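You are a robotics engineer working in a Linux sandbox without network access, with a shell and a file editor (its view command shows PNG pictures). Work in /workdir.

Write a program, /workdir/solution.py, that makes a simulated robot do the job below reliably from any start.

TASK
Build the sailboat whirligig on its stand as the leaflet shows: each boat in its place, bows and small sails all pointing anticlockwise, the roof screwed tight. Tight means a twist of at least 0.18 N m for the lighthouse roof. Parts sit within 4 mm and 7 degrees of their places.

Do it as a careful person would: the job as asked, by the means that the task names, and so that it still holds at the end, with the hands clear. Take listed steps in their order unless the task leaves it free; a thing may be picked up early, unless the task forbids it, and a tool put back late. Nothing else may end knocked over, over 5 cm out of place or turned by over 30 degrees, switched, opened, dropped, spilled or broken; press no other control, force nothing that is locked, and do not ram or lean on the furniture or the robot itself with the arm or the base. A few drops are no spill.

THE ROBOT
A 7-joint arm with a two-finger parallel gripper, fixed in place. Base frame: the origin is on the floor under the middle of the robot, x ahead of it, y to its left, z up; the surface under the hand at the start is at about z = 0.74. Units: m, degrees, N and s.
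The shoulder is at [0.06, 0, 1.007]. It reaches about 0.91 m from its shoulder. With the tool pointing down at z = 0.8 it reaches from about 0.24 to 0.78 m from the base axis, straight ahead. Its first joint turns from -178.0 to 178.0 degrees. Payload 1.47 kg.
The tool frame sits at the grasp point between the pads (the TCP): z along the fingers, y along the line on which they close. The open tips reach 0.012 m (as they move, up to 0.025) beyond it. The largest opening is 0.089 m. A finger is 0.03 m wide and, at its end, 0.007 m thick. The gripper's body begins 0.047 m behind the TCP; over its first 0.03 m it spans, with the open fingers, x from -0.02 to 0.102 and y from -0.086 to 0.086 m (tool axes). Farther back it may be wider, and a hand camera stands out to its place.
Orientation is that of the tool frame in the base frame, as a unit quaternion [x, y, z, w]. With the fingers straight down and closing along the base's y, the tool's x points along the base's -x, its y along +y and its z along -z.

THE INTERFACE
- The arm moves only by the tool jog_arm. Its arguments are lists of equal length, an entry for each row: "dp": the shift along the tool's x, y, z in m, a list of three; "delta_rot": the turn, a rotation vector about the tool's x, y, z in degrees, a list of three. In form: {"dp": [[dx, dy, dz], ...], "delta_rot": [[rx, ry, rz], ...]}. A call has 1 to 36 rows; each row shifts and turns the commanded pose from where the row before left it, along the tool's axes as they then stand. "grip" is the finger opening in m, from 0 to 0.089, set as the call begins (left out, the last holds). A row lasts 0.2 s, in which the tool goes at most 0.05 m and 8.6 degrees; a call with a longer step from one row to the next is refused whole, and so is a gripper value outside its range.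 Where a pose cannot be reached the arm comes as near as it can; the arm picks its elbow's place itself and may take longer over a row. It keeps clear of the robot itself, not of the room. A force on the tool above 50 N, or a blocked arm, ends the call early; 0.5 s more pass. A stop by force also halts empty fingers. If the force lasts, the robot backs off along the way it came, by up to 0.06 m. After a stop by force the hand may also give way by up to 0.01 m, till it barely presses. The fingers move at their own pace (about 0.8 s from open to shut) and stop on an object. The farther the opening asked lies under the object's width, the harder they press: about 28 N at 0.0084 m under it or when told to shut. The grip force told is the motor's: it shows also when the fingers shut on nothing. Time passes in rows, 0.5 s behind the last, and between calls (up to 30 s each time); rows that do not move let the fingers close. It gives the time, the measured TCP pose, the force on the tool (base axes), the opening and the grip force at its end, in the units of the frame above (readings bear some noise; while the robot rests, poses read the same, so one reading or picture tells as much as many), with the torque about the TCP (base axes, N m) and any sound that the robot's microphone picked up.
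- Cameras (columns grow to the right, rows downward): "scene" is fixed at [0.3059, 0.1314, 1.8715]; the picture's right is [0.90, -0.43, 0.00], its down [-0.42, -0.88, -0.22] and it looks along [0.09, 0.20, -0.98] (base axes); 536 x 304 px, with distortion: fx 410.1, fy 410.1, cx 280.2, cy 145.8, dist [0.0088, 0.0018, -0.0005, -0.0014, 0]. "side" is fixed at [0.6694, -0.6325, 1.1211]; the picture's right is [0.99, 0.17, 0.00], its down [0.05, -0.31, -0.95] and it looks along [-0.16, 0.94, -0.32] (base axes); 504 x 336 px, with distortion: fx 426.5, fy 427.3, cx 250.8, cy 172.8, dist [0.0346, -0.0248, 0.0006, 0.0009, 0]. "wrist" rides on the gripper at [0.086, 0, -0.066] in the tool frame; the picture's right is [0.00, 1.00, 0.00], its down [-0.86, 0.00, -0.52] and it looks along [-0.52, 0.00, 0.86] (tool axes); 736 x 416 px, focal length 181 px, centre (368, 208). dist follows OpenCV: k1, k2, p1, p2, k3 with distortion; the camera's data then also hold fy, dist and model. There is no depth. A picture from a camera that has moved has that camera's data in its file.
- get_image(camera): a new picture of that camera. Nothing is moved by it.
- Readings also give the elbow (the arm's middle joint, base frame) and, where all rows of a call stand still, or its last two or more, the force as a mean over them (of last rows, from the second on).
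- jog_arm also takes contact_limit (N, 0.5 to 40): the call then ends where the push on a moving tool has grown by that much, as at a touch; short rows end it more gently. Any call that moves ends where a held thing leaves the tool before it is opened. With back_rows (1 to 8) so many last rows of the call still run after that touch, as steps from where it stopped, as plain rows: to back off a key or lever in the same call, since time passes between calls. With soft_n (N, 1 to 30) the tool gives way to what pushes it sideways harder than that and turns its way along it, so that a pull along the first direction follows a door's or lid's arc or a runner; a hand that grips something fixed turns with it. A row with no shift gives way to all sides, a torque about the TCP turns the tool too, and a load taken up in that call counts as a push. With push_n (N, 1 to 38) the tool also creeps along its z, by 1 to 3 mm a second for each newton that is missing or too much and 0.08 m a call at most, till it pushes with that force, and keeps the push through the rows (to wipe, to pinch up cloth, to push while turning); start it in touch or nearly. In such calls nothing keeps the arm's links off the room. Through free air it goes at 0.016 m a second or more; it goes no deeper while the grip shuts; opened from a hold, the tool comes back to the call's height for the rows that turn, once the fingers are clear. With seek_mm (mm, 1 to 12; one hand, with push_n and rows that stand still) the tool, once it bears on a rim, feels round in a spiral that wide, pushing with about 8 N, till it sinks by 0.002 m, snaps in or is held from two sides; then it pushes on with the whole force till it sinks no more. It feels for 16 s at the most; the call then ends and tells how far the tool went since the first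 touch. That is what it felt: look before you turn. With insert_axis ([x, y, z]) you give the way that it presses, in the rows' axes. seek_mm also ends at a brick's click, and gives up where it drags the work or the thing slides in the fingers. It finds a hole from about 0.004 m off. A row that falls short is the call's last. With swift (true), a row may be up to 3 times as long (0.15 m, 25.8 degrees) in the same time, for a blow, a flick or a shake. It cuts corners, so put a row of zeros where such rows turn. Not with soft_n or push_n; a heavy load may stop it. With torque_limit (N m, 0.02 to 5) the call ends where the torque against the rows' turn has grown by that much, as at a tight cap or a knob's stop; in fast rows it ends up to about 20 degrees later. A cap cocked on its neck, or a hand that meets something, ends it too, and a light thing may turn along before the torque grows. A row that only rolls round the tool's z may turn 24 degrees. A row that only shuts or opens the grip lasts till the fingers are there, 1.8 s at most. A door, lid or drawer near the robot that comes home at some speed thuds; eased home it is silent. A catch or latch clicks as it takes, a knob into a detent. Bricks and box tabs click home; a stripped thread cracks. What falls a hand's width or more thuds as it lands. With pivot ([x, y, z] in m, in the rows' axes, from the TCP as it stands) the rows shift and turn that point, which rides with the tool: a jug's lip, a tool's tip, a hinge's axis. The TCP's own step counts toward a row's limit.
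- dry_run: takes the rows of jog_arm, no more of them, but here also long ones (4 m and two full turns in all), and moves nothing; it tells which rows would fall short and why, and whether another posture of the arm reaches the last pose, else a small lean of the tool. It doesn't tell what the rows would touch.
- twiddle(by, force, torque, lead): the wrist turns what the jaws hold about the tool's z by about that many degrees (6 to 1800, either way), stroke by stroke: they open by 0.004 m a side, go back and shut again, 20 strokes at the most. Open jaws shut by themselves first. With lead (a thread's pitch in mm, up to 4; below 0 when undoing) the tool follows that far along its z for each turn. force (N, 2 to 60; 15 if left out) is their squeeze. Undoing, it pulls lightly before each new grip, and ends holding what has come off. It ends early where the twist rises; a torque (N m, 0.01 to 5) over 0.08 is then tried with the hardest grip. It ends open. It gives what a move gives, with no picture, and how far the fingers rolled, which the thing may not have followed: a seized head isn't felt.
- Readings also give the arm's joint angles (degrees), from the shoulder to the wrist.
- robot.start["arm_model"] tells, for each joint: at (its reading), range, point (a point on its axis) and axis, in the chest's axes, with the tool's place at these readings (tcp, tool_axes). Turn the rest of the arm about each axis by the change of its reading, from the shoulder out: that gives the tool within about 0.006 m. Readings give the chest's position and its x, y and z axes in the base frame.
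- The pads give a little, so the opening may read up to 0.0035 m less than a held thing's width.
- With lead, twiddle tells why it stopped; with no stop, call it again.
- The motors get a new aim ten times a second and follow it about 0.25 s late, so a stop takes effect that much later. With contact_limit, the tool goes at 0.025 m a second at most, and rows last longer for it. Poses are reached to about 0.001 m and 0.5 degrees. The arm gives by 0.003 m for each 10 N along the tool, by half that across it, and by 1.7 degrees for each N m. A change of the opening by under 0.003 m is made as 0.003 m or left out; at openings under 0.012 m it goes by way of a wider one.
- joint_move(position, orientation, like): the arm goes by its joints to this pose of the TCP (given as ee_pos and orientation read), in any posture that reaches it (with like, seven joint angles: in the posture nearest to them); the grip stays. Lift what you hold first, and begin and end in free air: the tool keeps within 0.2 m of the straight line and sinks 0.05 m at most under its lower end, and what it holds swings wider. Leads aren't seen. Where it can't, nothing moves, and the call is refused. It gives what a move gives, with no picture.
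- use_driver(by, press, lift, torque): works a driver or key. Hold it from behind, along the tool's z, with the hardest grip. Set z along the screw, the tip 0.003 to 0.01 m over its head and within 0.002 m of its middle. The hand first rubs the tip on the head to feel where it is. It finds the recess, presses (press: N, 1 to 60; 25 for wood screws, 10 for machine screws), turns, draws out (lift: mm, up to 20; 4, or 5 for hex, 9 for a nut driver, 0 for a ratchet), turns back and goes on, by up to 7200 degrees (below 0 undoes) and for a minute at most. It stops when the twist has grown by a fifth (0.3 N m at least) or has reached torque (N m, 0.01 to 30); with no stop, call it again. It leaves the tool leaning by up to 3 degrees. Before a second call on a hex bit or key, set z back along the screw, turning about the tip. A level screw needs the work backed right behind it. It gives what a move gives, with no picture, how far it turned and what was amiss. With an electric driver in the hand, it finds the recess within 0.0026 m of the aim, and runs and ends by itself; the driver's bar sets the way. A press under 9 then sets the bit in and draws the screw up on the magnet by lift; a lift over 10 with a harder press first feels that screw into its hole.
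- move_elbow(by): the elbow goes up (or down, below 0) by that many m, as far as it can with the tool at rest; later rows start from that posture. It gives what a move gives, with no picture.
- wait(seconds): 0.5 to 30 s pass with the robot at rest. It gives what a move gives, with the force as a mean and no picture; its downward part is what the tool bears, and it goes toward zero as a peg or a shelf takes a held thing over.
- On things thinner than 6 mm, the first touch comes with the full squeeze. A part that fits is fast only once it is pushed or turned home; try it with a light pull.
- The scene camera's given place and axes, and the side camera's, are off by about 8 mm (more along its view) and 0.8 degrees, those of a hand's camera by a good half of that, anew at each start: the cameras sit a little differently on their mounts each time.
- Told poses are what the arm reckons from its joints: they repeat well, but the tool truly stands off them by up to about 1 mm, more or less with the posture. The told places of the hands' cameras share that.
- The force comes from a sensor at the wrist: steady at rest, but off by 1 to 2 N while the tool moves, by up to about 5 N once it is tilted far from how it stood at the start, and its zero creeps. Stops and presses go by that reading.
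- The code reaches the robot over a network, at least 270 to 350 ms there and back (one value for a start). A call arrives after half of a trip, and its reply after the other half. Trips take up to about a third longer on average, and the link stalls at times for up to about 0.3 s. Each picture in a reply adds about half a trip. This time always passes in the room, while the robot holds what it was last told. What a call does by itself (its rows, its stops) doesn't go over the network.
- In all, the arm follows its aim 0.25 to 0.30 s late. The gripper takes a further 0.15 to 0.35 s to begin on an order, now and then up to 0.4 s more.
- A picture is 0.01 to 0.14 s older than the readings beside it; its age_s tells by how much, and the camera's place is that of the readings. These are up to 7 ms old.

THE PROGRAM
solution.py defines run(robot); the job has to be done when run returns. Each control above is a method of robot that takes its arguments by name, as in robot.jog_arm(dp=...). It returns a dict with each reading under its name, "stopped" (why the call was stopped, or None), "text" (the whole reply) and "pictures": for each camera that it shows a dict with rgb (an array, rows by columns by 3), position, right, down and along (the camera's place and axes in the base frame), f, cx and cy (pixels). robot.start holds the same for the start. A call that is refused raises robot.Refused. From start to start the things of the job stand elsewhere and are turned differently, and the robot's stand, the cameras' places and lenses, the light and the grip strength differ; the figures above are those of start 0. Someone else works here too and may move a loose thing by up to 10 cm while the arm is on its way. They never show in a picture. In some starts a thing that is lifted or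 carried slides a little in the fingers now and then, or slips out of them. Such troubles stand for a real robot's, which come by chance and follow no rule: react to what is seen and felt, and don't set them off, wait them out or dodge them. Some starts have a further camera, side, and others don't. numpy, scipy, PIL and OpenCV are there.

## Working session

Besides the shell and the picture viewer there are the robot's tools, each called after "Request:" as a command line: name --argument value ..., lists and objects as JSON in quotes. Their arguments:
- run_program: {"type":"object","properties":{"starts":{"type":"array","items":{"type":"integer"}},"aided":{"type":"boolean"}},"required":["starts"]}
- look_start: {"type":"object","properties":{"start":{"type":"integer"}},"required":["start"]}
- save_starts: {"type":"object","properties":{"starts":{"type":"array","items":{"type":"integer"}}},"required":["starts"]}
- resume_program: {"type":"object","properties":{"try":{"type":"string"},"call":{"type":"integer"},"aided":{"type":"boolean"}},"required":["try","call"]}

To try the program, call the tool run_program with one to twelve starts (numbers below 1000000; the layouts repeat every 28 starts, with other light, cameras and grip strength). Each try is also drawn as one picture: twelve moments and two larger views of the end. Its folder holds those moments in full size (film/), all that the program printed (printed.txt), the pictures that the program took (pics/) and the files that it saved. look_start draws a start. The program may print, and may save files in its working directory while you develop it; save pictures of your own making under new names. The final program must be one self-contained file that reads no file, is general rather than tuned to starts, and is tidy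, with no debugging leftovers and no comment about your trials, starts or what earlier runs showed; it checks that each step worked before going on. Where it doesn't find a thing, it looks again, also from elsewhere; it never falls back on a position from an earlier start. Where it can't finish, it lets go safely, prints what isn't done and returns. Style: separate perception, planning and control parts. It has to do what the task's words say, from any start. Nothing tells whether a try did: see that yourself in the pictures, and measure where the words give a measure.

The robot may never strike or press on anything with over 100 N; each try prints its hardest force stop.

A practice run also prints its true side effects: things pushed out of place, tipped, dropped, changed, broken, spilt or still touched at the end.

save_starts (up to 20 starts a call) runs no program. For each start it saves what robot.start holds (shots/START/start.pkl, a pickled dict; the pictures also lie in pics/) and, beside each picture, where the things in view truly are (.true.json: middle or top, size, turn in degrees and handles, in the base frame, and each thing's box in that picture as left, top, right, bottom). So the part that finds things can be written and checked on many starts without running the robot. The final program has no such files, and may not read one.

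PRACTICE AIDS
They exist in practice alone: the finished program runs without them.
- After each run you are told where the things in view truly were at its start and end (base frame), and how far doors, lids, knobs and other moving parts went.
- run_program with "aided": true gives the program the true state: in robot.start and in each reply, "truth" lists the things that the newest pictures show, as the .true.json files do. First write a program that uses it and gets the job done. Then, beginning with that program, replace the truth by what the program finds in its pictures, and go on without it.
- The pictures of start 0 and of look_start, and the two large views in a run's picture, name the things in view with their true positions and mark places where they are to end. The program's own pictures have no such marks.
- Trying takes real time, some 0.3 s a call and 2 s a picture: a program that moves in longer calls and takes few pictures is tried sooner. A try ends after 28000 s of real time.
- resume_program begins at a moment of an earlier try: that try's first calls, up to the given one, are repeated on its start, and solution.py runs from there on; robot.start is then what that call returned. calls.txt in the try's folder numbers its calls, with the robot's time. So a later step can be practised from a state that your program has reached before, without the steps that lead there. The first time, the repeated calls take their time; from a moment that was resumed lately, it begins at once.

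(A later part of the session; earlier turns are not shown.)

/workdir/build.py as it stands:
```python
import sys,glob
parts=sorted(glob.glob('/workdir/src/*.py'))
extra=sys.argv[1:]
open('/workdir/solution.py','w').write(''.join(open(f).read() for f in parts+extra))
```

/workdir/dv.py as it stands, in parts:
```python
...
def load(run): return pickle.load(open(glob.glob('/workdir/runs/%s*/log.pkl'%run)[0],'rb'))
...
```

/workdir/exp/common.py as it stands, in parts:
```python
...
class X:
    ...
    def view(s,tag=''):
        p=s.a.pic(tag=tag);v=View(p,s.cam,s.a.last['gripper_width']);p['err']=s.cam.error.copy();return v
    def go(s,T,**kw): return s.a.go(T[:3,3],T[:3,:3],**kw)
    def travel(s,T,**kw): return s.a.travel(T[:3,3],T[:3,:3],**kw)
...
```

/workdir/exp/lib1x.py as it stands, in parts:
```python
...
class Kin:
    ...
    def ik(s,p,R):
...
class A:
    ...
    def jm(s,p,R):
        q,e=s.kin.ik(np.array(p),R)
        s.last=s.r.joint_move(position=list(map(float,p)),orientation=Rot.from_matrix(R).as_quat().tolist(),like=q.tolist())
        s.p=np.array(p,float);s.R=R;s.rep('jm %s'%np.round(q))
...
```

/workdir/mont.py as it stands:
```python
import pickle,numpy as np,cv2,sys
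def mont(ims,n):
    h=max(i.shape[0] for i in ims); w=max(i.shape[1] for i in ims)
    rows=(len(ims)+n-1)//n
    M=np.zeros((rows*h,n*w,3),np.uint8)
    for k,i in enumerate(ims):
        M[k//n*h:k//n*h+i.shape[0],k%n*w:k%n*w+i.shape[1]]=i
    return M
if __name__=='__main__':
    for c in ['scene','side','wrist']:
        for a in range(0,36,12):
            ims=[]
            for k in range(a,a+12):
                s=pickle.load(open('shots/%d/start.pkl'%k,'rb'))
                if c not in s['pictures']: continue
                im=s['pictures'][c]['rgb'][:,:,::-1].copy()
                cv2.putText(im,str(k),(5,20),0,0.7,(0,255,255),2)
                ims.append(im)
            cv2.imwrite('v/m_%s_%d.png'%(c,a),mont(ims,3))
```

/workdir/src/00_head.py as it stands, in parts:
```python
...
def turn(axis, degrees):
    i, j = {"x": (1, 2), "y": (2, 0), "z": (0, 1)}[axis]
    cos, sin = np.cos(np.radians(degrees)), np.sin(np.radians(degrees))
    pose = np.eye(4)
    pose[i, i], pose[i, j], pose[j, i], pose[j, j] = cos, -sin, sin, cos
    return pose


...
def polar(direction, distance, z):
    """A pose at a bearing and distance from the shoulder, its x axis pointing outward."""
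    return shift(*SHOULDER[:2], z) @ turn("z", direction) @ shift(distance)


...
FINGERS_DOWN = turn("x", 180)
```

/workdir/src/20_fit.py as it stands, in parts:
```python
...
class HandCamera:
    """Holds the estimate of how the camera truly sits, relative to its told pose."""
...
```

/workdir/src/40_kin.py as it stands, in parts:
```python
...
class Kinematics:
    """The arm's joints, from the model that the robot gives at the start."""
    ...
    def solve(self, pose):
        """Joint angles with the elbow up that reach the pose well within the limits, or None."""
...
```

Request:
run_program --starts '[0,1,2,3,4,5,6,7,8,9,10,11]' --aided true

```text
start 0: the program crashed; ended at 2 s after 2 calls; force stops 0; side effects: none; picture: runs/013_start0/film.png
truly, at the start (base frame, m): whirligig stand middle [0.353, 0.349, 0.834], turned 103.0 degrees; brass bearing disc middle [0.769, 0.212, 0.744], turned 129.0 degrees; teal cross arm middle [0.339, 0.521, 0.756], turned -134.0 degrees; white cross arm middle [0.261, 0.567, 0.756], turned 45.0 degrees; red boat hull middle [0.709, -0.058, 0.752], turned 119.0 degrees; wooden sail middle [0.108, 0.525, 0.81], turned -31.0 degrees; blue boat hull middle [0.629, 0.05, 0.752], turned -75.0 degrees; wooden sail middle [0.144, 0.585, 0.81], turned -31.0 degrees; orange boat hull middle [0.474, 0.256, 0.752], turned -135.0 degrees; wooden sail middle [0.18, 0.645, 0.81], turned -31.0 degrees; green boat hull middle [0.456, 0.134, 0.752], turned 34.0 degrees; wooden sail middle [0.217, 0.705, 0.81], turned -31.0 degrees; white tower piece middle [0.566, 0.195, 0.762], turned -94.0 degrees; black tower piece middle [0.857, 0.093, 0.757], turned 14.0 degrees; gallery disc middle [0.537, 0.107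, 0.744], turned -138.0 degrees; lantern bead middle [0.673, 0.164, 0.751], turned 123.0 degrees
truly, at the end (base frame, m): whirligig stand middle [0.353, 0.349, 0.834], turned 103.0 degrees; brass bearing disc middle [0.769, 0.212, 0.744], turned 129.0 degrees; teal cross arm middle [0.339, 0.521, 0.756], turned -134.0 degrees; white cross arm middle [0.261, 0.567, 0.756], turned 45.0 degrees; red boat hull middle [0.709, -0.058, 0.752], turned 119.0 degrees; wooden sail middle [0.108, 0.525, 0.81], turned -31.0 degrees; blue boat hull middle [0.629, 0.05, 0.752], turned -75.0 degrees; wooden sail middle [0.144, 0.585, 0.81], turned -31.0 degrees; orange boat hull middle [0.474, 0.256, 0.752], turned -135.0 degrees; wooden sail middle [0.18, 0.645, 0.81], turned -31.0 degrees; green boat hull middle [0.456, 0.134, 0.752], turned 34.0 degrees; wooden sail middle [0.217, 0.705, 0.81], turned -31.0 degrees; white tower piece middle [0.566, 0.195, 0.762], turned -94.0 degrees; black tower piece middle [0.857, 0.093, 0.757], turned 14.0 degrees; gallery disc middle [0.537, 0.107, 0.744], turned -138.0 degrees; lantern bead middle [0.673, 0.164, 0.751], turned 123.0 degrees
Traceback (most recent call last):
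  File "solution.py", line 642, in run
    T=P(-50,0.34,1.13);a.jm(T[:3,3],T[:3,:3])
                       ~~~~^^^^^^^^^^^^^^^^^^
  File "solution.py", line 578, in jm
    s.last=s.r.joint_move(position=list(map(float,p)),orientation=Rot.from_matrix(R).as_quat().tolist(),like=q.tolist())
           ~~~~~~~~~~~~~~^^^^^^^^^^^^^^^^^^^^^^^^^^^^^^^^^^^^^^^^^^^^^^^^^^^^^^^^^^^^^^^^^^^^^^^^^^^^^^^^^^^^^^^^^^^^^^^
Refused: it found no way there; nothing moved

start 1: the program crashed; ended at 2 s after 2 calls; force stops 0; side effects: none; picture: runs/013_start1/film.png
truly, at the start (base frame, m): whirligig stand middle [0.544, -0.059, 0.834], turned 86.0 degrees; brass bearing disc middle [0.504, -0.231, 0.744], turned -25.0 degrees; teal cross arm middle [0.55, 0.095, 0.756], turned -176.0 degrees; white cross arm middle [0.469, 0.224, 0.756], turned 165.0 degrees; red boat hull middle [0.362, -0.232, 0.752], turned -11.0 degrees; wooden sail middle [0.394, 0.341, 0.81], turned -79.0 degrees; blue boat hull middle [0.404, -0.337, 0.752], turned 91.0 degrees; wooden sail middle [0.463, 0.355, 0.81], turned -79.0 degrees; orange boat hull middle [0.38, 0.02, 0.752], turned 10.0 degrees; wooden sail middle [0.531, 0.369, 0.81], turned -79.0 degrees; green boat hull middle [0.621, -0.504, 0.752], turned -151.0 degrees; wooden sail middle [0.6, 0.383, 0.81], turned -79.0 degrees; white tower piece middle [0.713, -0.349, 0.762], turned -132.0 degrees; black tower piece middle [0.586, -0.372, 0.757], turned -81.0 degrees; gallery disc middle [0.624, -0.235, 0.744], turned 140.0 degrees; lantern bead middle [0.405, -0.503, 0.751], turned -43.0 degrees
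truly, at the end (base frame, m): whirligig stand middle [0.544, -0.059, 0.834], turned 86.0 degrees; brass bearing disc middle [0.504, -0.231, 0.744], turned -25.0 degrees; teal cross arm middle [0.55, 0.095, 0.756], turned -176.0 degrees; white cross arm middle [0.469, 0.224, 0.756], turned 165.0 degrees; red boat hull middle [0.362, -0.232, 0.752], turned -11.0 degrees; wooden sail middle [0.394, 0.341, 0.81], turned -79.0 degrees; blue boat hull middle [0.404, -0.337, 0.752], turned 91.0 degrees; wooden sail middle [0.463, 0.355, 0.81], turned -79.0 degrees; orange boat hull middle [0.38, 0.02, 0.752], turned 10.0 degrees; wooden sail middle [0.531, 0.369, 0.81], turned -79.0 degrees; green boat hull middle [0.621, -0.504, 0.752], turned -151.0 degrees; wooden sail middle [0.6, 0.383, 0.81], turned -79.0 degrees; white tower piece middle [0.713, -0.349, 0.762], turned -132.0 degrees; black tower piece middle [0.586, -0.372, 0.757], turned -81.0 degrees; gallery disc middle [0.624, -0.235, 0.744], turned 140.0 degrees; lantern bead middle [0.405, -0.503, 0.751], turned -43.0 degrees
Traceback (most recent call last):
  File "solution.py", line 642, in run
    T=P(-50,0.34,1.13);a.jm(T[:3,3],T[:3,:3])
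                       ~~~~^^^^^^^^^^^^^^^^^^
  File "solution.py", line 578, in jm
    s.last=s.r.joint_move(position=list(map(float,p)),orientation=Rot.from_matrix(R).as_quat().tolist(),like=q.tolist())
           ~~~~~~~~~~~~~~^^^^^^^^^^^^^^^^^^^^^^^^^^^^^^^^^^^^^^^^^^^^^^^^^^^^^^^^^^^^^^^^^^^^^^^^^^^^^^^^^^^^^^^^^^^^^^^
Refused: it found no way there; nothing moved

start 2: the program crashed; ended at 2 s after 2 calls; force stops 0; side effects: none; picture: runs/013_start2/film.png
truly, at the start (base frame, m): whirligig stand middle [0.594, -0.017, 0.834], turned 18.0 degrees; brass bearing disc middle [0.514, -0.618, 0.744], turned 89.0 degrees; teal cross arm middle [0.52, 0.098, 0.756], turned 0.0 degrees; white cross arm middle [0.529, 0.151, 0.756], turned 0.0 degrees; red boat hull middle [0.386, -0.256, 0.752], turned 91.0 degrees; wooden sail middle [0.424, 0.272, 0.81], turned -78.0 degrees; blue boat hull middle [0.409, -0.598, 0.752], turned 49.0 degrees; wooden sail middle [0.493, 0.286, 0.81], turned -78.0 degrees; orange boat hull middle [0.449, -0.46, 0.752], turned -158.0 degrees; wooden sail middle [0.561, 0.301, 0.81], turned -78.0 degrees; green boat hull middle [0.592, -0.326, 0.752], turned 122.0 degrees; wooden sail middle [0.629, 0.316, 0.81], turned -78.0 degrees; white tower piece middle [0.609, -0.483, 0.762], turned -53.0 degrees; black tower piece middle [0.759, -0.304, 0.757], turned 56.0 degrees; gallery disc middle [0.54, -0.165, 0.744], turned -169.0 degrees; lantern bead middle [0.318, -0.359, 0.751], turned 27.0 degrees
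truly, at the end (base frame, m): whirligig stand middle [0.594, -0.017, 0.834], turned 18.0 degrees; brass bearing disc middle [0.514, -0.618, 0.744], turned 89.0 degrees; teal cross arm middle [0.52, 0.098, 0.756], turned 0.0 degrees; white cross arm middle [0.529, 0.151, 0.756], turned 0.0 degrees; red boat hull middle [0.386, -0.256, 0.752], turned 91.0 degrees; wooden sail middle [0.424, 0.272, 0.81], turned -78.0 degrees; blue boat hull middle [0.409, -0.598, 0.752], turned 49.0 degrees; wooden sail middle [0.493, 0.286, 0.81], turned -78.0 degrees; orange boat hull middle [0.449, -0.46, 0.752], turned -158.0 degrees; wooden sail middle [0.561, 0.301, 0.81], turned -78.0 degrees; green boat hull middle [0.592, -0.326, 0.752], turned 122.0 degrees; wooden sail middle [0.629, 0.316, 0.81], turned -78.0 degrees; white tower piece middle [0.609, -0.483, 0.762], turned -53.0 degrees; black tower piece middle [0.759, -0.304, 0.757], turned 56.0 degrees; gallery disc middle [0.54, -0.165, 0.744], turned -169.0 degrees; lantern bead middle [0.318, -0.359, 0.751], turned 27.0 degrees
Traceback (most recent call last):
  File "solution.py", line 642, in run
    T=P(-50,0.34,1.13);a.jm(T[:3,3],T[:3,:3])
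                       ~~~~^^^^^^^^^^^^^^^^^^
  File "solution.py", line 578, in jm
    s.last=s.r.joint_move(position=list(map(float,p)),orientation=Rot.from_matrix(R).as_quat().tolist(),like=q.tolist())
           ~~~~~~~~~~~~~~^^^^^^^^^^^^^^^^^^^^^^^^^^^^^^^^^^^^^^^^^^^^^^^^^^^^^^^^^^^^^^^^^^^^^^^^^^^^^^^^^^^^^^^^^^^^^^^
Refused: it found no way there; nothing moved

start 3: the program crashed; ended at 2 s after 2 calls; force stops 0; side effects: none; picture: runs/013_start3/film.png
truly, at the start (base frame, m): whirligig stand middle [0.556, 0.018, 0.834], turned -37.0 degrees; brass bearing disc middle [0.328, -0.031, 0.744], turned 64.0 degrees; teal cross arm middle [0.463, 0.157, 0.756], turned 4.0 degrees; white cross arm middle [0.47, 0.225, 0.756], turned 0.0 degrees; red boat hull middle [0.368, -0.4, 0.752], turned -132.0 degrees; wooden sail middle [0.317, 0.322, 0.81], turned -95.0 degrees; blue boat hull middle [0.471, -0.519, 0.752], turned -162.0 degrees; wooden sail middle [0.387, 0.316, 0.81], turned -95.0 degrees; orange boat hull middle [0.446, -0.297, 0.752], turned 177.0 degrees; wooden sail middle [0.456, 0.311, 0.81], turned -95.0 degrees; green boat hull middle [0.608, -0.136, 0.752], turned -18.0 degrees; wooden sail middle [0.526, 0.305, 0.81], turned -95.0 degrees; white tower piece middle [0.629, -0.28, 0.762], turned -144.0 degrees; black tower piece middle [0.708, -0.523, 0.757], turned 114.0 degrees; gallery disc middle [0.349, -0.224, 0.744], turned -161.0 degrees; lantern bead middle [0.607, -0.422, 0.751], turned -106.0 degrees
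truly, at the end (base frame, m): whirligig stand middle [0.556, 0.018, 0.834], turned -37.0 degrees; brass bearing disc middle [0.328, -0.031, 0.744], turned 64.0 degrees; teal cross arm middle [0.463, 0.157, 0.756], turned 4.0 degrees; white cross arm middle [0.47, 0.225, 0.756], turned 0.0 degrees; red boat hull middle [0.368, -0.4, 0.752], turned -132.0 degrees; wooden sail middle [0.317, 0.322, 0.81], turned -95.0 degrees; blue boat hull middle [0.471, -0.519, 0.752], turned -162.0 degrees; wooden sail middle [0.387, 0.316, 0.81], turned -95.0 degrees; orange boat hull middle [0.446, -0.297, 0.752], turned 177.0 degrees; wooden sail middle [0.456, 0.311, 0.81], turned -95.0 degrees; green boat hull middle [0.608, -0.136, 0.752], turned -18.0 degrees; wooden sail middle [0.526, 0.305, 0.81], turned -95.0 degrees; white tower piece middle [0.629, -0.28, 0.762], turned -144.0 degrees; black tower piece middle [0.708, -0.523, 0.757], turned 114.0 degrees; gallery disc middle [0.349, -0.224, 0.744], turned -161.0 degrees; lantern bead middle [0.607, -0.422, 0.751], turned -106.0 degrees
Traceback (most recent call last):
  File "solution.py", line 642, in run
    T=P(-50,0.34,1.13);a.jm(T[:3,3],T[:3,:3])
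                       ~~~~^^^^^^^^^^^^^^^^^^
  File "solution.py", line 578, in jm
    s.last=s.r.joint_move(position=list(map(float,p)),orientation=Rot.from_matrix(R).as_quat().tolist(),like=q.tolist())
           ~~~~~~~~~~~~~~^^^^^^^^^^^^^^^^^^^^^^^^^^^^^^^^^^^^^^^^^^^^^^^^^^^^^^^^^^^^^^^^^^^^^^^^^^^^^^^^^^^^^^^^^^^^^^^
Refused: it found no way there; nothing moved

start 4: the program crashed; ended at 2 s after 2 calls; force stops 0; side effects: none; picture: runs/013_start4/film.png
truly, at the start (base frame, m): whirligig stand middle [0.366, 0.091, 0.834], turned 45.0 degrees; brass bearing disc middle [0.528, 0.01, 0.744], turned -68.0 degrees; teal cross arm middle [0.47, 0.21, 0.756], turned 0.0 degrees; white cross arm middle [0.623, 0.262, 0.756], turned 3.0 degrees; red boat hull middle [0.454, -0.356, 0.752], turned -94.0 degrees; wooden sail middle [0.419, 0.449, 0.81], turned -113.0 degrees; blue boat hull middle [0.418, -0.508, 0.752], turned -37.0 degrees; wooden sail middle [0.483, 0.421, 0.81], turned -113.0 degrees; orange boat hull middle [0.368, -0.215, 0.752], turned 69.0 degrees; wooden sail middle [0.547, 0.394, 0.81], turned -113.0 degrees; green boat hull middle [0.618, -0.506, 0.752], turned 114.0 degrees; wooden sail middle [0.611, 0.366, 0.81], turned -113.0 degrees; white tower piece middle [0.583, -0.168, 0.762], turned -67.0 degrees; black tower piece middle [0.463, -0.248, 0.757], turned -156.0 degrees; gallery disc middle [0.68, -0.233, 0.744], turned 18.0 degrees; lantern bead middle [0.385, -0.318, 0.751], turned 123.0 degrees
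truly, at the end (base frame, m): whirligig stand middle [0.366, 0.091, 0.834], turned 45.0 degrees; brass bearing disc middle [0.528, 0.01, 0.744], turned -68.0 degrees; teal cross arm middle [0.47, 0.21, 0.756], turned 0.0 degrees; white cross arm middle [0.623, 0.262, 0.756], turned 3.0 degrees; red boat hull middle [0.454, -0.356, 0.752], turned -94.0 degrees; wooden sail middle [0.419, 0.449, 0.81], turned -113.0 degrees; blue boat hull middle [0.418, -0.508, 0.752], turned -37.0 degrees; wooden sail middle [0.483, 0.421, 0.81], turned -113.0 degrees; orange boat hull middle [0.368, -0.215, 0.752], turned 69.0 degrees; wooden sail middle [0.547, 0.394, 0.81], turned -113.0 degrees; green boat hull middle [0.618, -0.506, 0.752], turned 114.0 degrees; wooden sail middle [0.611, 0.366, 0.81], turned -113.0 degrees; white tower piece middle [0.583, -0.168, 0.762], turned -67.0 degrees; black tower piece middle [0.463, -0.248, 0.757], turned -156.0 degrees; gallery disc middle [0.68, -0.233, 0.744], turned 18.0 degrees; lantern bead middle [0.385, -0.318, 0.751], turned 123.0 degrees
Traceback (most recent call last):
  File "solution.py", line 642, in run
    T=P(-50,0.34,1.13);a.jm(T[:3,3],T[:3,:3])
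                       ~~~~^^^^^^^^^^^^^^^^^^
  File "solution.py", line 578, in jm
    s.last=s.r.joint_move(position=list(map(float,p)),orientation=Rot.from_matrix(R).as_quat().tolist(),like=q.tolist())
           ~~~~~~~~~~~~~~^^^^^^^^^^^^^^^^^^^^^^^^^^^^^^^^^^^^^^^^^^^^^^^^^^^^^^^^^^^^^^^^^^^^^^^^^^^^^^^^^^^^^^^^^^^^^^^
Refused: it found no way there; nothing moved

start 5: the program crashed; ended at 2 s after 2 calls; force stops 0; side effects: none; picture: runs/013_start5/film.png
truly, at the start (base frame, m): whirligig stand middle [0.382, 0.386, 0.834], turned 161.0 degrees; brass bearing disc middle [0.748, 0.289, 0.744], turned -34.0 degrees; teal cross arm middle [0.403, 0.66, 0.756], turned 128.0 degrees; white cross arm middle [0.279, 0.521, 0.756], turned -155.0 degrees; red boat hull middle [0.372, 0.209, 0.752], turned 123.0 degrees; wooden sail middle [0.047, 0.484, 0.81], turned -34.0 degrees; blue boat hull middle [0.459, 0.031, 0.752], turned -26.0 degrees; wooden sail middle [0.087, 0.541, 0.81], turned -34.0 degrees; orange boat hull middle [0.6, 0.137, 0.752], turned 111.0 degrees; wooden sail middle [0.126, 0.599, 0.81], turned -34.0 degrees; green boat hull middle [0.655, 0.217, 0.752], turned -26.0 degrees; wooden sail middle [0.166, 0.657, 0.81], turned -34.0 degrees; white tower piece middle [0.539, 0.487, 0.762], turned -81.0 degrees; black tower piece middle [0.628, 0.421, 0.757], turned 119.0 degrees; gallery disc middle [0.602, 0.005, 0.744], turned 55.0 degrees; lantern bead middle [0.444, 0.271, 0.751], turned -166.0 degrees
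truly, at the end (base frame, m): whirligig stand middle [0.382, 0.386, 0.834], turned 161.0 degrees; brass bearing disc middle [0.748, 0.289, 0.744], turned -34.0 degrees; teal cross arm middle [0.403, 0.66, 0.756], turned 128.0 degrees; white cross arm middle [0.279, 0.521, 0.756], turned -155.0 degrees; red boat hull middle [0.372, 0.209, 0.752], turned 123.0 degrees; wooden sail middle [0.047, 0.484, 0.81], turned -34.0 degrees; blue boat hull middle [0.459, 0.031, 0.752], turned -26.0 degrees; wooden sail middle [0.087, 0.541, 0.81], turned -34.0 degrees; orange boat hull middle [0.6, 0.137, 0.752], turned 111.0 degrees; wooden sail middle [0.126, 0.599, 0.81], turned -34.0 degrees; green boat hull middle [0.655, 0.217, 0.752], turned -26.0 degrees; wooden sail middle [0.166, 0.657, 0.81], turned -34.0 degrees; white tower piece middle [0.539, 0.487, 0.762], turned -81.0 degrees; black tower piece middle [0.628, 0.421, 0.757], turned 119.0 degrees; gallery disc middle [0.602, 0.005, 0.744], turned 55.0 degrees; lantern bead middle [0.444, 0.271, 0.751], turned -166.0 degrees
Traceback (most recent call last):
  File "solution.py", line 642, in run
    T=P(-50,0.34,1.13);a.jm(T[:3,3],T[:3,:3])
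                       ~~~~^^^^^^^^^^^^^^^^^^
  File "solution.py", line 578, in jm
    s.last=s.r.joint_move(position=list(map(float,p)),orientation=Rot.from_matrix(R).as_quat().tolist(),like=q.tolist())
           ~~~~~~~~~~~~~~^^^^^^^^^^^^^^^^^^^^^^^^^^^^^^^^^^^^^^^^^^^^^^^^^^^^^^^^^^^^^^^^^^^^^^^^^^^^^^^^^^^^^^^^^^^^^^^
Refused: it found no way there; nothing moved

start 6: the program crashed; ended at 2 s after 2 calls; force stops 0; side effects: none; picture: runs/013_start6/film.png
truly, at the start (base frame, m): whirligig stand middle [0.486, 0.012, 0.834], turned -167.0 degrees; brass bearing disc middle [0.328, -0.352, 0.744], turned -137.0 degrees; teal cross arm middle [0.509, 0.132, 0.756], turned 177.0 degrees; white cross arm middle [0.544, 0.228, 0.756], turned -7.0 degrees; red boat hull middle [0.37, -0.162, 0.752], turned 112.0 degrees; wooden sail middle [0.475, 0.335, 0.81], turned -62.0 degrees; blue boat hull middle [0.455, -0.378, 0.752], turned 4.0 degrees; wooden sail middle [0.537, 0.367, 0.81], turned -62.0 degrees; orange boat hull middle [0.592, -0.38, 0.752], turned 40.0 degrees; wooden sail middle [0.599, 0.4, 0.81], turned -62.0 degrees; green boat hull middle [0.563, -0.552, 0.752], turned 140.0 degrees; wooden sail middle [0.661, 0.433, 0.81], turned -62.0 degrees; white tower piece middle [0.497, -0.13, 0.762], turned 44.0 degrees; black tower piece middle [0.469, -0.442, 0.757], turned -81.0 degrees; gallery disc middle [0.475, -0.258, 0.744], turned -109.0 degrees; lantern bead middle [0.661, -0.29, 0.751], turned -92.0 degrees
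truly, at the end (base frame, m): whirligig stand middle [0.486, 0.012, 0.834], turned -167.0 degrees; brass bearing disc middle [0.328, -0.352, 0.744], turned -137.0 degrees; teal cross arm middle [0.509, 0.132, 0.756], turned 177.0 degrees; white cross arm middle [0.544, 0.228, 0.756], turned -7.0 degrees; red boat hull middle [0.37, -0.162, 0.752], turned 112.0 degrees; wooden sail middle [0.475, 0.335, 0.81], turned -62.0 degrees; blue boat hull middle [0.455, -0.378, 0.752], turned 4.0 degrees; wooden sail middle [0.537, 0.367, 0.81], turned -62.0 degrees; orange boat hull middle [0.592, -0.38, 0.752], turned 40.0 degrees; wooden sail middle [0.599, 0.4, 0.81], turned -62.0 degrees; green boat hull middle [0.563, -0.552, 0.752], turned 140.0 degrees; wooden sail middle [0.661, 0.433, 0.81], turned -62.0 degrees; white tower piece middle [0.497, -0.13, 0.762], turned 44.0 degrees; black tower piece middle [0.469, -0.442, 0.757], turned -81.0 degrees; gallery disc middle [0.475, -0.258, 0.744], turned -109.0 degrees; lantern bead middle [0.661, -0.29, 0.751], turned -92.0 degrees
Traceback (most recent call last):
  File "solution.py", line 642, in run
    T=P(-50,0.34,1.13);a.jm(T[:3,3],T[:3,:3])
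                       ~~~~^^^^^^^^^^^^^^^^^^
  File "solution.py", line 578, in jm
    s.last=s.r.joint_move(position=list(map(float,p)),orientation=Rot.from_matrix(R).as_quat().tolist(),like=q.tolist())
           ~~~~~~~~~~~~~~^^^^^^^^^^^^^^^^^^^^^^^^^^^^^^^^^^^^^^^^^^^^^^^^^^^^^^^^^^^^^^^^^^^^^^^^^^^^^^^^^^^^^^^^^^^^^^^
Refused: it found no way there; nothing moved

start 7: the program crashed; ended at 2 s after 2 calls; force stops 0; side effects: none; picture: runs/013_start7/film.png
truly, at the start (base frame, m): whirligig stand middle [0.408, 0.275, 0.834], turned -139.0 degrees; brass bearing disc middle [0.482, 0.467, 0.744], turned 18.0 degrees; teal cross arm middle [0.319, 0.522, 0.756], turned 60.0 degrees; white cross arm middle [0.067, 0.459, 0.756], turned -50.0 degrees; red boat hull middle [0.702, 0.043, 0.752], turned -100.0 degrees; wooden sail middle [0.15, 0.541, 0.81], turned -33.0 degrees; blue boat hull middle [0.849, -0.056, 0.752], turned -64.0 degrees; wooden sail middle [0.188, 0.6, 0.81], turned -33.0 degrees; orange boat hull middle [0.304, 0.184, 0.752], turned -37.0 degrees; wooden sail middle [0.226, 0.659, 0.81], turned -33.0 degrees; green boat hull middle [0.562, 0.339, 0.752], turned 0.0 degrees; wooden sail middle [0.265, 0.717, 0.81], turned -33.0 degrees; white tower piece middle [0.763, 0.176, 0.762], turned 102.0 degrees; black tower piece middle [0.529, 0.166, 0.757], turned 49.0 degrees; gallery disc middle [0.558, 0.033, 0.744], turned -157.0 degrees; lantern bead middle [0.575, 0.223, 0.751], turned -135.0 degrees
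truly, at the end (base frame, m): whirligig stand middle [0.408, 0.275, 0.834], turned -139.0 degrees; brass bearing disc middle [0.482, 0.467, 0.744], turned 18.0 degrees; teal cross arm middle [0.319, 0.522, 0.756], turned 60.0 degrees; white cross arm middle [0.067, 0.459, 0.756], turned -50.0 degrees; red boat hull middle [0.702, 0.043, 0.752], turned -100.0 degrees; wooden sail middle [0.15, 0.541, 0.81], turned -33.0 degrees; blue boat hull middle [0.849, -0.056, 0.752], turned -64.0 degrees; wooden sail middle [0.188, 0.6, 0.81], turned -33.0 degrees; orange boat hull middle [0.304, 0.184, 0.752], turned -37.0 degrees; wooden sail middle [0.226, 0.659, 0.81], turned -33.0 degrees; green boat hull middle [0.562, 0.339, 0.752], turned 0.0 degrees; wooden sail middle [0.265, 0.717, 0.81], turned -33.0 degrees; white tower piece middle [0.763, 0.176, 0.762], turned 102.0 degrees; black tower piece middle [0.529, 0.166, 0.757], turned 49.0 degrees; gallery disc middle [0.558, 0.033, 0.744], turned -157.0 degrees; lantern bead middle [0.575, 0.223, 0.751], turned -135.0 degrees
Traceback (most recent call last):
  File "solution.py", line 642, in run
    T=P(-50,0.34,1.13);a.jm(T[:3,3],T[:3,:3])
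                       ~~~~^^^^^^^^^^^^^^^^^^
  File "solution.py", line 578, in jm
    s.last=s.r.joint_move(position=list(map(float,p)),orientation=Rot.from_matrix(R).as_quat().tolist(),like=q.tolist())
           ~~~~~~~~~~~~~~^^^^^^^^^^^^^^^^^^^^^^^^^^^^^^^^^^^^^^^^^^^^^^^^^^^^^^^^^^^^^^^^^^^^^^^^^^^^^^^^^^^^^^^^^^^^^^^
Refused: it found no way there; nothing moved

start 8: the program crashed; ended at 2 s after 2 calls; force stops 0; side effects: none; picture: runs/013_start8/film.png
truly, at the start (base frame, m): whirligig stand middle [0.431, 0.096, 0.834], turned -1.0 degrees; brass bearing disc middle [0.565, -0.417, 0.744], turned -3.0 degrees; teal cross arm middle [0.489, 0.252, 0.756], turned 8.0 degrees; white cross arm middle [0.573, 0.338, 0.756], turned -5.0 degrees; red boat hull middle [0.349, -0.194, 0.752], turned -85.0 degrees; wooden sail middle [0.358, 0.502, 0.81], turned -110.0 degrees; blue boat hull middle [0.402, -0.427, 0.752], turned 120.0 degrees; wooden sail middle [0.423, 0.478, 0.81], turned -110.0 degrees; orange boat hull middle [0.508, -0.128, 0.752], turned -113.0 degrees; wooden sail middle [0.489, 0.453, 0.81], turned -110.0 degrees; green boat hull middle [0.313, 0.034, 0.752], turned 105.0 degrees; wooden sail middle [0.555, 0.429, 0.81], turned -110.0 degrees; white tower piece middle [0.611, -0.063, 0.762], turned 97.0 degrees; black tower piece middle [0.756, -0.23, 0.757], turned -84.0 degrees; gallery disc middle [0.509, -0.33, 0.744], turned 74.0 degrees; lantern bead middle [0.41, -0.23, 0.751], turned 9.0 degrees
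truly, at the end (base frame, m): whirligig stand middle [0.431, 0.096, 0.834], turned -1.0 degrees; brass bearing disc middle [0.565, -0.417, 0.744], turned -3.0 degrees; teal cross arm middle [0.489, 0.252, 0.756], turned 8.0 degrees; white cross arm middle [0.573, 0.338, 0.756], turned -5.0 degrees; red boat hull middle [0.349, -0.194, 0.752], turned -85.0 degrees; wooden sail middle [0.358, 0.502, 0.81], turned -110.0 degrees; blue boat hull middle [0.402, -0.427, 0.752], turned 120.0 degrees; wooden sail middle [0.423, 0.478, 0.81], turned -110.0 degrees; orange boat hull middle [0.508, -0.128, 0.752], turned -113.0 degrees; wooden sail middle [0.489, 0.453, 0.81], turned -110.0 degrees; green boat hull middle [0.313, 0.034, 0.752], turned 105.0 degrees; wooden sail middle [0.555, 0.429, 0.81], turned -110.0 degrees; white tower piece middle [0.611, -0.063, 0.762], turned 97.0 degrees; black tower piece middle [0.756, -0.23, 0.757], turned -84.0 degrees; gallery disc middle [0.509, -0.33, 0.744], turned 74.0 degrees; lantern bead middle [0.41, -0.23, 0.751], turned 9.0 degrees
Traceback (most recent call last):
  File "solution.py", line 642, in run
    T=P(-50,0.34,1.13);a.jm(T[:3,3],T[:3,:3])
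                       ~~~~^^^^^^^^^^^^^^^^^^
  File "solution.py", line 578, in jm
    s.last=s.r.joint_move(position=list(map(float,p)),orientation=Rot.from_matrix(R).as_quat().tolist(),like=q.tolist())
           ~~~~~~~~~~~~~~^^^^^^^^^^^^^^^^^^^^^^^^^^^^^^^^^^^^^^^^^^^^^^^^^^^^^^^^^^^^^^^^^^^^^^^^^^^^^^^^^^^^^^^^^^^^^^^
Refused: it found no way there; nothing moved

start 9: the program crashed; ended at 2 s after 2 calls; force stops 0; side effects: none; picture: runs/013_start9/film.png
truly, at the start (base frame, m): whirligig stand middle [0.315, 0.274, 0.834], turned -72.0 degrees; brass bearing disc middle [0.781, 0.378, 0.744], turned -143.0 degrees; teal cross arm middle [0.166, 0.585, 0.756], turned 45.0 degrees; white cross arm middle [0.289, 0.555, 0.756], turned 51.0 degrees; red boat hull middle [0.492, 0.392, 0.752], turned 44.0 degrees; wooden sail middle [0.045, 0.603, 0.81], turned -26.0 degrees; blue boat hull middle [0.469, 0.105, 0.752], turned -57.0 degrees; wooden sail middle [0.076, 0.666, 0.81], turned -26.0 degrees; orange boat hull middle [0.346, 0.485, 0.752], turned 36.0 degrees; wooden sail middle [0.107, 0.729, 0.81], turned -26.0 degrees; green boat hull middle [0.538, 0.217, 0.752], turned -47.0 degrees; wooden sail middle [0.138, 0.791, 0.81], turned -26.0 degrees; white tower piece middle [0.657, 0.137, 0.762], turned -10.0 degrees; black tower piece middle [0.606, 0.269, 0.757], turned -133.0 degrees; gallery disc middle [0.603, 0.396, 0.744], turned 54.0 degrees; lantern bead middle [0.502, 0.499, 0.751], turned 70.0 degrees
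truly, at the end (base frame, m): whirligig stand middle [0.315, 0.274, 0.834], turned -72.0 degrees; brass bearing disc middle [0.781, 0.378, 0.744], turned -143.0 degrees; teal cross arm middle [0.166, 0.585, 0.756], turned 45.0 degrees; white cross arm middle [0.289, 0.555, 0.756], turned 51.0 degrees; red boat hull middle [0.492, 0.392, 0.752], turned 44.0 degrees; wooden sail middle [0.045, 0.603, 0.81], turned -26.0 degrees; blue boat hull middle [0.469, 0.105, 0.752], turned -57.0 degrees; wooden sail middle [0.076, 0.666, 0.81], turned -26.0 degrees; orange boat hull middle [0.346, 0.485, 0.752], turned 36.0 degrees; wooden sail middle [0.107, 0.729, 0.81], turned -26.0 degrees; green boat hull middle [0.538, 0.217, 0.752], turned -47.0 degrees; wooden sail middle [0.138, 0.791, 0.81], turned -26.0 degrees; white tower piece middle [0.657, 0.137, 0.762], turned -10.0 degrees; black tower piece middle [0.606, 0.269, 0.757], turned -133.0 degrees; gallery disc middle [0.603, 0.396, 0.744], turned 54.0 degrees; lantern bead middle [0.502, 0.499, 0.751], turned 70.0 degrees
Traceback (most recent call last):
  File "solution.py", line 642, in run
    T=P(-50,0.34,1.13);a.jm(T[:3,3],T[:3,:3])
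                       ~~~~^^^^^^^^^^^^^^^^^^
  File "solution.py", line 578, in jm
    s.last=s.r.joint_move(position=list(map(float,p)),orientation=Rot.from_matrix(R).as_quat().tolist(),like=q.tolist())
           ~~~~~~~~~~~~~~^^^^^^^^^^^^^^^^^^^^^^^^^^^^^^^^^^^^^^^^^^^^^^^^^^^^^^^^^^^^^^^^^^^^^^^^^^^^^^^^^^^^^^^^^^^^^^^
Refused: it found no way there; nothing moved

start 10: the program crashed; ended at 2 s after 2 calls; force stops 0; side effects: none; picture: runs/013_start10/film.png
truly, at the start (base frame, m): whirligig stand middle [0.526, 0.087, 0.834], turned -115.0 degrees; brass bearing disc middle [0.52, -0.086, 0.744], turned 153.0 degrees; teal cross arm middle [0.427, 0.228, 0.756], turned 0.0 degrees; white cross arm middle [0.432, 0.279, 0.756], turned -2.0 degrees; red boat hull middle [0.608, -0.115, 0.752], turned 76.0 degrees; wooden sail middle [0.361, 0.405, 0.81], turned -98.0 degrees; blue boat hull middle [0.339, -0.172, 0.752], turned -23.0 degrees; wooden sail middle [0.431, 0.395, 0.81], turned -98.0 degrees; orange boat hull middle [0.354, 0.065, 0.752], turned 71.0 degrees; wooden sail middle [0.5, 0.385, 0.81], turned -98.0 degrees; green boat hull middle [0.683, -0.306, 0.752], turned 5.0 degrees; wooden sail middle [0.569, 0.374, 0.81], turned -98.0 degrees; white tower piece middle [0.521, -0.215, 0.762], turned 163.0 degrees; black tower piece middle [0.532, -0.29, 0.757], turned 165.0 degrees; gallery disc middle [0.429, -0.077, 0.744], turned 59.0 degrees; lantern bead middle [0.663, -0.382, 0.751], turned 129.0 degrees
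truly, at the end (base frame, m): whirligig stand middle [0.526, 0.087, 0.834], turned -115.0 degrees; brass bearing disc middle [0.52, -0.086, 0.744], turned 153.0 degrees; teal cross arm middle [0.427, 0.228, 0.756], turned 0.0 degrees; white cross arm middle [0.432, 0.279, 0.756], turned -2.0 degrees; red boat hull middle [0.608, -0.115, 0.752], turned 76.0 degrees; wooden sail middle [0.361, 0.405, 0.81], turned -98.0 degrees; blue boat hull middle [0.339, -0.172, 0.752], turned -23.0 degrees; wooden sail middle [0.431, 0.395, 0.81], turned -98.0 degrees; orange boat hull middle [0.354, 0.065, 0.752], turned 71.0 degrees; wooden sail middle [0.5, 0.385, 0.81], turned -98.0 degrees; green boat hull middle [0.683, -0.306, 0.752], turned 5.0 degrees; wooden sail middle [0.569, 0.374, 0.81], turned -98.0 degrees; white tower piece middle [0.521, -0.215, 0.762], turned 163.0 degrees; black tower piece middle [0.532, -0.29, 0.757], turned 165.0 degrees; gallery disc middle [0.429, -0.077, 0.744], turned 59.0 degrees; lantern bead middle [0.663, -0.382, 0.751], turned 129.0 degrees
Traceback (most recent call last):
  File "solution.py", line 642, in run
    T=P(-50,0.34,1.13);a.jm(T[:3,3],T[:3,:3])
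                       ~~~~^^^^^^^^^^^^^^^^^^
  File "solution.py", line 578, in jm
    s.last=s.r.joint_move(position=list(map(float,p)),orientation=Rot.from_matrix(R).as_quat().tolist(),like=q.tolist())
           ~~~~~~~~~~~~~~^^^^^^^^^^^^^^^^^^^^^^^^^^^^^^^^^^^^^^^^^^^^^^^^^^^^^^^^^^^^^^^^^^^^^^^^^^^^^^^^^^^^^^^^^^^^^^^
Refused: it found no way there; nothing moved

start 11: the program crashed; ended at 2 s after 2 calls; force stops 0; side effects: none; picture: runs/013_start11/film.png
truly, at the start (base frame, m): whirligig stand middle [0.513, 0.459, 0.834], turned -144.0 degrees; brass bearing disc middle [0.778, 0.258, 0.744], turned -141.0 degrees; teal cross arm middle [0.349, 0.539, 0.756], turned 53.0 degrees; white cross arm middle [0.213, 0.357, 0.756], turned -30.0 degrees; red boat hull middle [0.423, 0.338, 0.752], turned -85.0 degrees; wooden sail middle [0.056, 0.506, 0.81], turned -48.0 degrees; blue boat hull middle [0.684, -0.143, 0.752], turned -157.0 degrees; wooden sail middle [0.108, 0.552, 0.81], turned -48.0 degrees; orange boat hull middle [0.628, 0.137, 0.752], turned -79.0 degrees; wooden sail middle [0.161, 0.599, 0.81], turned -48.0 degrees; green boat hull middle [0.621, -0.011, 0.752], turned 121.0 degrees; wooden sail middle [0.213, 0.646, 0.81], turned -48.0 degrees; white tower piece middle [0.539, 0.306, 0.762], turned 133.0 degrees; black tower piece middle [0.783, -0.081, 0.757], turned 6.0 degrees; gallery disc middle [0.742, 0.093, 0.744], turned -170.0 degrees; lantern bead middle [0.652, 0.341, 0.751], turned -176.0 degrees
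truly, at the end (base frame, m): whirligig stand middle [0.513, 0.459, 0.834], turned -144.0 degrees; brass bearing disc middle [0.778, 0.258, 0.744], turned -141.0 degrees; teal cross arm middle [0.349, 0.539, 0.756], turned 53.0 degrees; white cross arm middle [0.213, 0.357, 0.756], turned -30.0 degrees; red boat hull middle [0.423, 0.338, 0.752], turned -85.0 degrees; wooden sail middle [0.056, 0.506, 0.81], turned -48.0 degrees; blue boat hull middle [0.684, -0.143, 0.752], turned -157.0 degrees; wooden sail middle [0.108, 0.552, 0.81], turned -48.0 degrees; orange boat hull middle [0.628, 0.137, 0.752], turned -79.0 degrees; wooden sail middle [0.161, 0.599, 0.81], turned -48.0 degrees; green boat hull middle [0.621, -0.011, 0.752], turned 121.0 degrees; wooden sail middle [0.213, 0.646, 0.81], turned -48.0 degrees; white tower piece middle [0.539, 0.306, 0.762], turned 133.0 degrees; black tower piece middle [0.783, -0.081, 0.757], turned 6.0 degrees; gallery disc middle [0.742, 0.093, 0.744], turned -170.0 degrees; lantern bead middle [0.652, 0.341, 0.751], turned -176.0 degrees
Traceback (most recent call last):
  File "solution.py", line 642, in run
    T=P(-50,0.34,1.13);a.jm(T[:3,3],T[:3,:3])
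                       ~~~~^^^^^^^^^^^^^^^^^^
  File "solution.py", line 578, in jm
    s.last=s.r.joint_move(position=list(map(float,p)),orientation=Rot.from_matrix(R).as_quat().tolist(),like=q.tolist())
           ~~~~~~~~~~~~~~^^^^^^^^^^^^^^^^^^^^^^^^^^^^^^^^^^^^^^^^^^^^^^^^^^^^^^^^^^^^^^^^^^^^^^^^^^^^^^^^^^^^^^^^^^^^^^^
Refused: it found no way there; nothing moved
```

```bash
cd /workdir && python3 -c "
from dv import *
s=pickle.load(open('shots/3/start.pkl','rb'));K=Kinematics(s)
for r,z,t in ((.34,1.13,25),(.34,1.09,25),(.4,1.13,10),(.45,1.13,0),(.34,1.09,10),(.62,1.09,25)):
    print(r,z,t,K.solve(polar(-50,r,z)@turn('y',-t)@FINGERS_DOWN))
"; grep -h "^jm" runs/00[6-9]*/printed.txt runs/01[01]*/printed.txt | cut -c1-90; cat runs/013_start3/calls.txt | cut -c1-400
```

```text
0.34 1.13 25 [-49.9942 -46.486   -0.0002 137.011    0.0024  64.4539  -0.0017]
0.34 1.09 25 [-49.9945 -47.9575  -0.0002 144.2984   0.0026  58.6384  -0.0021]
0.4 1.13 10 [-49.9944 -22.4715  -0.     115.0334   0.003   77.4281  -0.0016]
0.45 1.13 0 [-49.9946  -4.2908   0.0001  94.9397   0.0034  89.3349  -0.0014]
0.34 1.09 10 [-49.9945 -35.272   -0.0001 130.9324   0.0028  74.3272  -0.0015]
0.62 1.09 25 [-49.9944   8.5806   0.0002  95.356    0.0044  51.053   -0.0041]
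jm [-8.  0.  0. 95.  0. 85.  0.] [ 0.533 -0.07   1.1  ] err [0.2 0.7 0.1] [-0.12 -0.11 -0.
jm [-8.  0.  0. 95.  0. 85.  0.] [ 0.533 -0.07   1.1  ] err [0.3 0.6 0.1] [-0.24 -0.1   0.
jm [-8.  0.  0. 95.  0. 85.  0.] [ 0.533 -0.07   1.1  ] err [0.6 0.1 0. ] [0.13 0.22 0.04]
1 1.5 s jog_arm
```

```bash
cd /workdir && cat > exp/e8.py <<'EOF'
def run(robot):
    x=X.__new__(X);x.a=A(robot);x.cam=HandCamera();a=x.a
    a.go(np.r_[a.p[:2],1.13])
    def P(b,r,z,t,y=0): return polar(b,r,z)@turn('z',y)@turn('y',-t)@FINGERS_DOWN
    for args in ((-50,.34,1.13,25),(-40,.45,1.13,0),(-50,.34,1.13,25),(-50,.34,1.13,0),(-50,.45,1.13,25),(-50,.40,1.13,25),(-50,.34,1.13,10),(-50,.62,1.09,25),(0,.62,1.09,25),(85,.62,1.09,25),(-50,.5,1.09,0),(-50,.5,1.09,0,150),(-50,.5,1.09,0,-150),(-50,.5,1.09,0,0),(-50,.3,1.05,0),(-50,.25,1.05,0),(-50,.7,1.05,35),(-50,.5,1.05,20,90)):
        T=P(*args);q,e=a.kin.ik(T[:3,3],T[:3,:3])
        try: a.v=False;a.jm(T[:3,3],T[:3,:3]);print(args,'ok',np.round(q),np.round(a.last['joint angles']),a.last['time_s'])
        except robot.Refused as ex: print(args,'REFUSED',np.round(q),ex)
EOF
python3 build.py exp/lib1x.py exp/common.py exp/e8.py
```

```text
(no output)
```

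Request:
run_program --starts '[3]' --aided true

```text
start 3: the program ran to its end; ended at 48 s after 19 calls; force stops 0; side effects: none; picture: runs/014_start3/film.png
truly, at the start (base frame, m): whirligig stand middle [0.556, 0.018, 0.834], turned -37.0 degrees; brass bearing disc middle [0.328, -0.031, 0.744], turned 64.0 degrees; teal cross arm middle [0.463, 0.157, 0.756], turned 4.0 degrees; white cross arm middle [0.47, 0.225, 0.756], turned 0.0 degrees; red boat hull middle [0.368, -0.4, 0.752], turned -132.0 degrees; wooden sail middle [0.317, 0.322, 0.81], turned -95.0 degrees; blue boat hull middle [0.471, -0.519, 0.752], turned -162.0 degrees; wooden sail middle [0.387, 0.316, 0.81], turned -95.0 degrees; orange boat hull middle [0.446, -0.297, 0.752], turned 177.0 degrees; wooden sail middle [0.456, 0.311, 0.81], turned -95.0 degrees; green boat hull middle [0.608, -0.136, 0.752], turned -18.0 degrees; wooden sail middle [0.526, 0.305, 0.81], turned -95.0 degrees; white tower piece middle [0.629, -0.28, 0.762], turned -144.0 degrees; black tower piece middle [0.708, -0.523, 0.757], turned 114.0 degrees; gallery disc middle [0.349, -0.224, 0.744], turned -161.0 degrees; lantern bead middle [0.607, -0.422, 0.751], turned -106.0 degrees
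truly, at the end (base frame, m): whirligig stand middle [0.556, 0.018, 0.834], turned -37.0 degrees; brass bearing disc middle [0.328, -0.031, 0.744], turned 64.0 degrees; teal cross arm middle [0.463, 0.157, 0.756], turned 4.0 degrees; white cross arm middle [0.47, 0.225, 0.756], turned 0.0 degrees; red boat hull middle [0.368, -0.4, 0.752], turned -132.0 degrees; wooden sail middle [0.317, 0.322, 0.81], turned -95.0 degrees; blue boat hull middle [0.471, -0.519, 0.752], turned -162.0 degrees; wooden sail middle [0.387, 0.316, 0.81], turned -95.0 degrees; orange boat hull middle [0.446, -0.297, 0.752], turned 177.0 degrees; wooden sail middle [0.456, 0.311, 0.81], turned -95.0 degrees; green boat hull middle [0.608, -0.136, 0.752], turned -18.0 degrees; wooden sail middle [0.526, 0.305, 0.81], turned -95.0 degrees; white tower piece middle [0.629, -0.28, 0.762], turned -144.0 degrees; black tower piece middle [0.708, -0.523, 0.757], turned 114.0 degrees; gallery disc middle [0.349, -0.224, 0.744], turned -161.0 degrees; lantern bead middle [0.607, -0.422, 0.751], turned -106.0 degrees
go [ 0.435  -0.2483  1.13  ] err [-0.3  0.4 -0.7] [0. 0. 0.] None t 1.5 F [0.1, -0.1, -0.3] [0.01, 0.01, 0.01] w 0.0888 0.1 [-35, -4, 2, 95, 0, 89, 146] joints allow a turn about the tool's z of: [30.0, -320.0]
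(-50, 0.34, 1.13, 25) REFUSED [-50. -47.   0. 137.   0.  65.  -0.] it found no way there; nothing moved
(-40, 0.45, 1.13, 0) ok [-40.  -4.   0.  95.   0.  89.   0.] [-32.  -4.  -7.  95.  -0.  90.   0.] 5.8
(-50, 0.34, 1.13, 25) REFUSED [-50. -47.   0. 137.   0.  65.  -0.] it found no way there; nothing moved
(-50, 0.34, 1.13, 0) ok [-50. -25.   0. 114.   0.  91.  -0.] [-50. -25.   0. 114.   0.  91.   0.] 7.7
(-50, 0.45, 1.13, 25) ok [-50. -24.   0. 123.   0.  57.  -0.] [-49. -24.  -0. 123.  -0.  57.   0.] 9.4
(-50, 0.4, 1.13, 25) ok [-50. -34.   0. 130.   0.  59.  -0.] [-49. -34.  -0. 130.  -1.  59.   1.] 10.8
(-50, 0.34, 1.13, 10) ok [-50. -34.   0. 123.   0.  80.  -0.] [-49. -34.  -1. 124.  -0.  80.   1.] 12.2
(-50, 0.62, 1.09, 25) ok [-50.   9.   0.  95.   0.  51.  -0.] [-47.   9.  -3.  95.   0.  52.  -0.] 14.1
(0, 0.62, 1.09, 25) ok [ 0.  9.  0. 95.  0. 51.  0.] [-0.  8. -0. 96.  0. 51.  0.] 16.9
(85, 0.62, 1.09, 25) ok [85.  9.  0. 95.  0. 51. -0.] [82.  9.  3. 95. -1. 51.  1.] 20.4
(-50, 0.5, 1.09, 0) ok [-50.   4.   0.  91.   0.  84.  -0.] [-46.   5.  -4.  91.   0.  84.  -0.] 25.2
(-50, 0.5, 1.09, 0, 150) ok [ -50.    4.    0.   91.    0.   84. -150.] [ -48.    4.   -2.   92.    0.   84. -150.] 29.2
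(-50, 0.5, 1.09, 0, -150) ok [-50.   4.   0.  91.   0.  84. 150.] [-48.   4.  -2.  92.   0.  84. 150.] 36.1
(-50, 0.5, 1.09, 0, 0) ok [-50.   4.   0.  91.   0.  84.  -0.] [-49.   5.  -1.  91.   0.  84.  -0.] 40.0
(-50, 0.3, 1.05, 0) ok [-50. -35.   0. 135.   0.  81.  -0.] [-50. -36.   0. 135.  -0.  80.   0.] 42.0
(-50, 0.25, 1.05, 0) REFUSED [-50. -46.   0. 141.   0.  85.  -0.] it found no way there; nothing moved
(-50, 0.7, 1.05, 35) ok [-50.  20.   0.  92.   0.  33.  -0.] [-48.  20.  -2.  92.   2.  33.  -1.] 44.7
(-50, 0.5, 1.05, 20, 90) ok [ -59.    5.    0.   98.   20.   80. -103.] [ -61.    5.    2.   98.   20.   80. -103.] 47.8
```

```bash
cd /workdir && rm -rf runs/013* && cat > exp/e7.py <<'EOF'
def run(robot):
    x=X.__new__(X);x.a=A(robot);x.cam=HandCamera();a=x.a;a.v=False
    a.go(np.r_[a.p[:2],1.12])
    def P(b,r,z=1.08): return polar(b,r,z)@turn('y',-25)@FINGERS_DOWN
    T=P(-50,0.42,1.12);a.jm(T[:3,3],T[:3,:3])
    for r,bs in ((0.42,(-50,-15,20,55,90)),(0.68,(85,59,33,7,-19,-45))):
        for b in bs:
            x.travel(P(b,r),h=1.08,extra=1);x.view('survey')
EOF
python3 build.py exp/lib1x.py exp/common.py exp/e7.py
```

```text
(no output)
```

Request:
run_program --starts '[22]' --aided true

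```text
start 22: the program ran to its end; ended at 42 s after 24 calls; force stops 0; side effects: none; picture: runs/015_start22/film.png
truly, at the start (base frame, m): whirligig stand middle [0.354, 0.432, 0.834], turned 23.0 degrees; brass bearing disc middle [0.51, 0.295, 0.744], turned 173.0 degrees; teal cross arm middle [0.062, 0.424, 0.756], turned 137.0 degrees; white cross arm middle [0.207, 0.541, 0.756], turned 57.0 degrees; red boat hull middle [0.473, 0.088, 0.752], turned -48.0 degrees; wooden sail middle [0.038, 0.621, 0.81], turned -63.0 degrees; blue boat hull middle [0.573, -0.029, 0.752], turned -27.0 degrees; wooden sail middle [0.1, 0.653, 0.81], turned -63.0 degrees; orange boat hull middle [0.579, 0.136, 0.752], turned -74.0 degrees; wooden sail middle [0.163, 0.685, 0.81], turned -63.0 degrees; green boat hull middle [0.717, 0.032, 0.752], turned 131.0 degrees; wooden sail middle [0.225, 0.716, 0.81], turned -63.0 degrees; white tower piece middle [0.636, 0.333, 0.762], turned 25.0 degrees; black tower piece middle [0.85, 0.273, 0.757], turned 144.0 degrees; gallery disc middle [0.421, 0.238, 0.744], turned -26.0 degrees; lantern bead middle [0.54, 0.464, 0.751], turned 140.0 degrees
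truly, at the end (base frame, m): whirligig stand middle [0.354, 0.432, 0.834], turned 23.0 degrees; brass bearing disc middle [0.51, 0.295, 0.744], turned 173.0 degrees; teal cross arm middle [0.062, 0.424, 0.756], turned 137.0 degrees; white cross arm middle [0.207, 0.541, 0.756], turned 57.0 degrees; red boat hull middle [0.473, 0.088, 0.752], turned -48.0 degrees; wooden sail middle [0.038, 0.621, 0.81], turned -63.0 degrees; blue boat hull middle [0.573, -0.029, 0.752], turned -27.0 degrees; wooden sail middle [0.1, 0.653, 0.81], turned -63.0 degrees; orange boat hull middle [0.579, 0.136, 0.752], turned -74.0 degrees; wooden sail middle [0.163, 0.685, 0.81], turned -63.0 degrees; green boat hull middle [0.717, 0.032, 0.752], turned 131.0 degrees; wooden sail middle [0.225, 0.716, 0.81], turned -63.0 degrees; white tower piece middle [0.636, 0.333, 0.762], turned 25.0 degrees; black tower piece middle [0.85, 0.273, 0.757], turned 144.0 degrees; gallery disc middle [0.421, 0.238, 0.744], turned -26.0 degrees; lantern bead middle [0.54, 0.464, 0.751], turned 140.0 degrees
```

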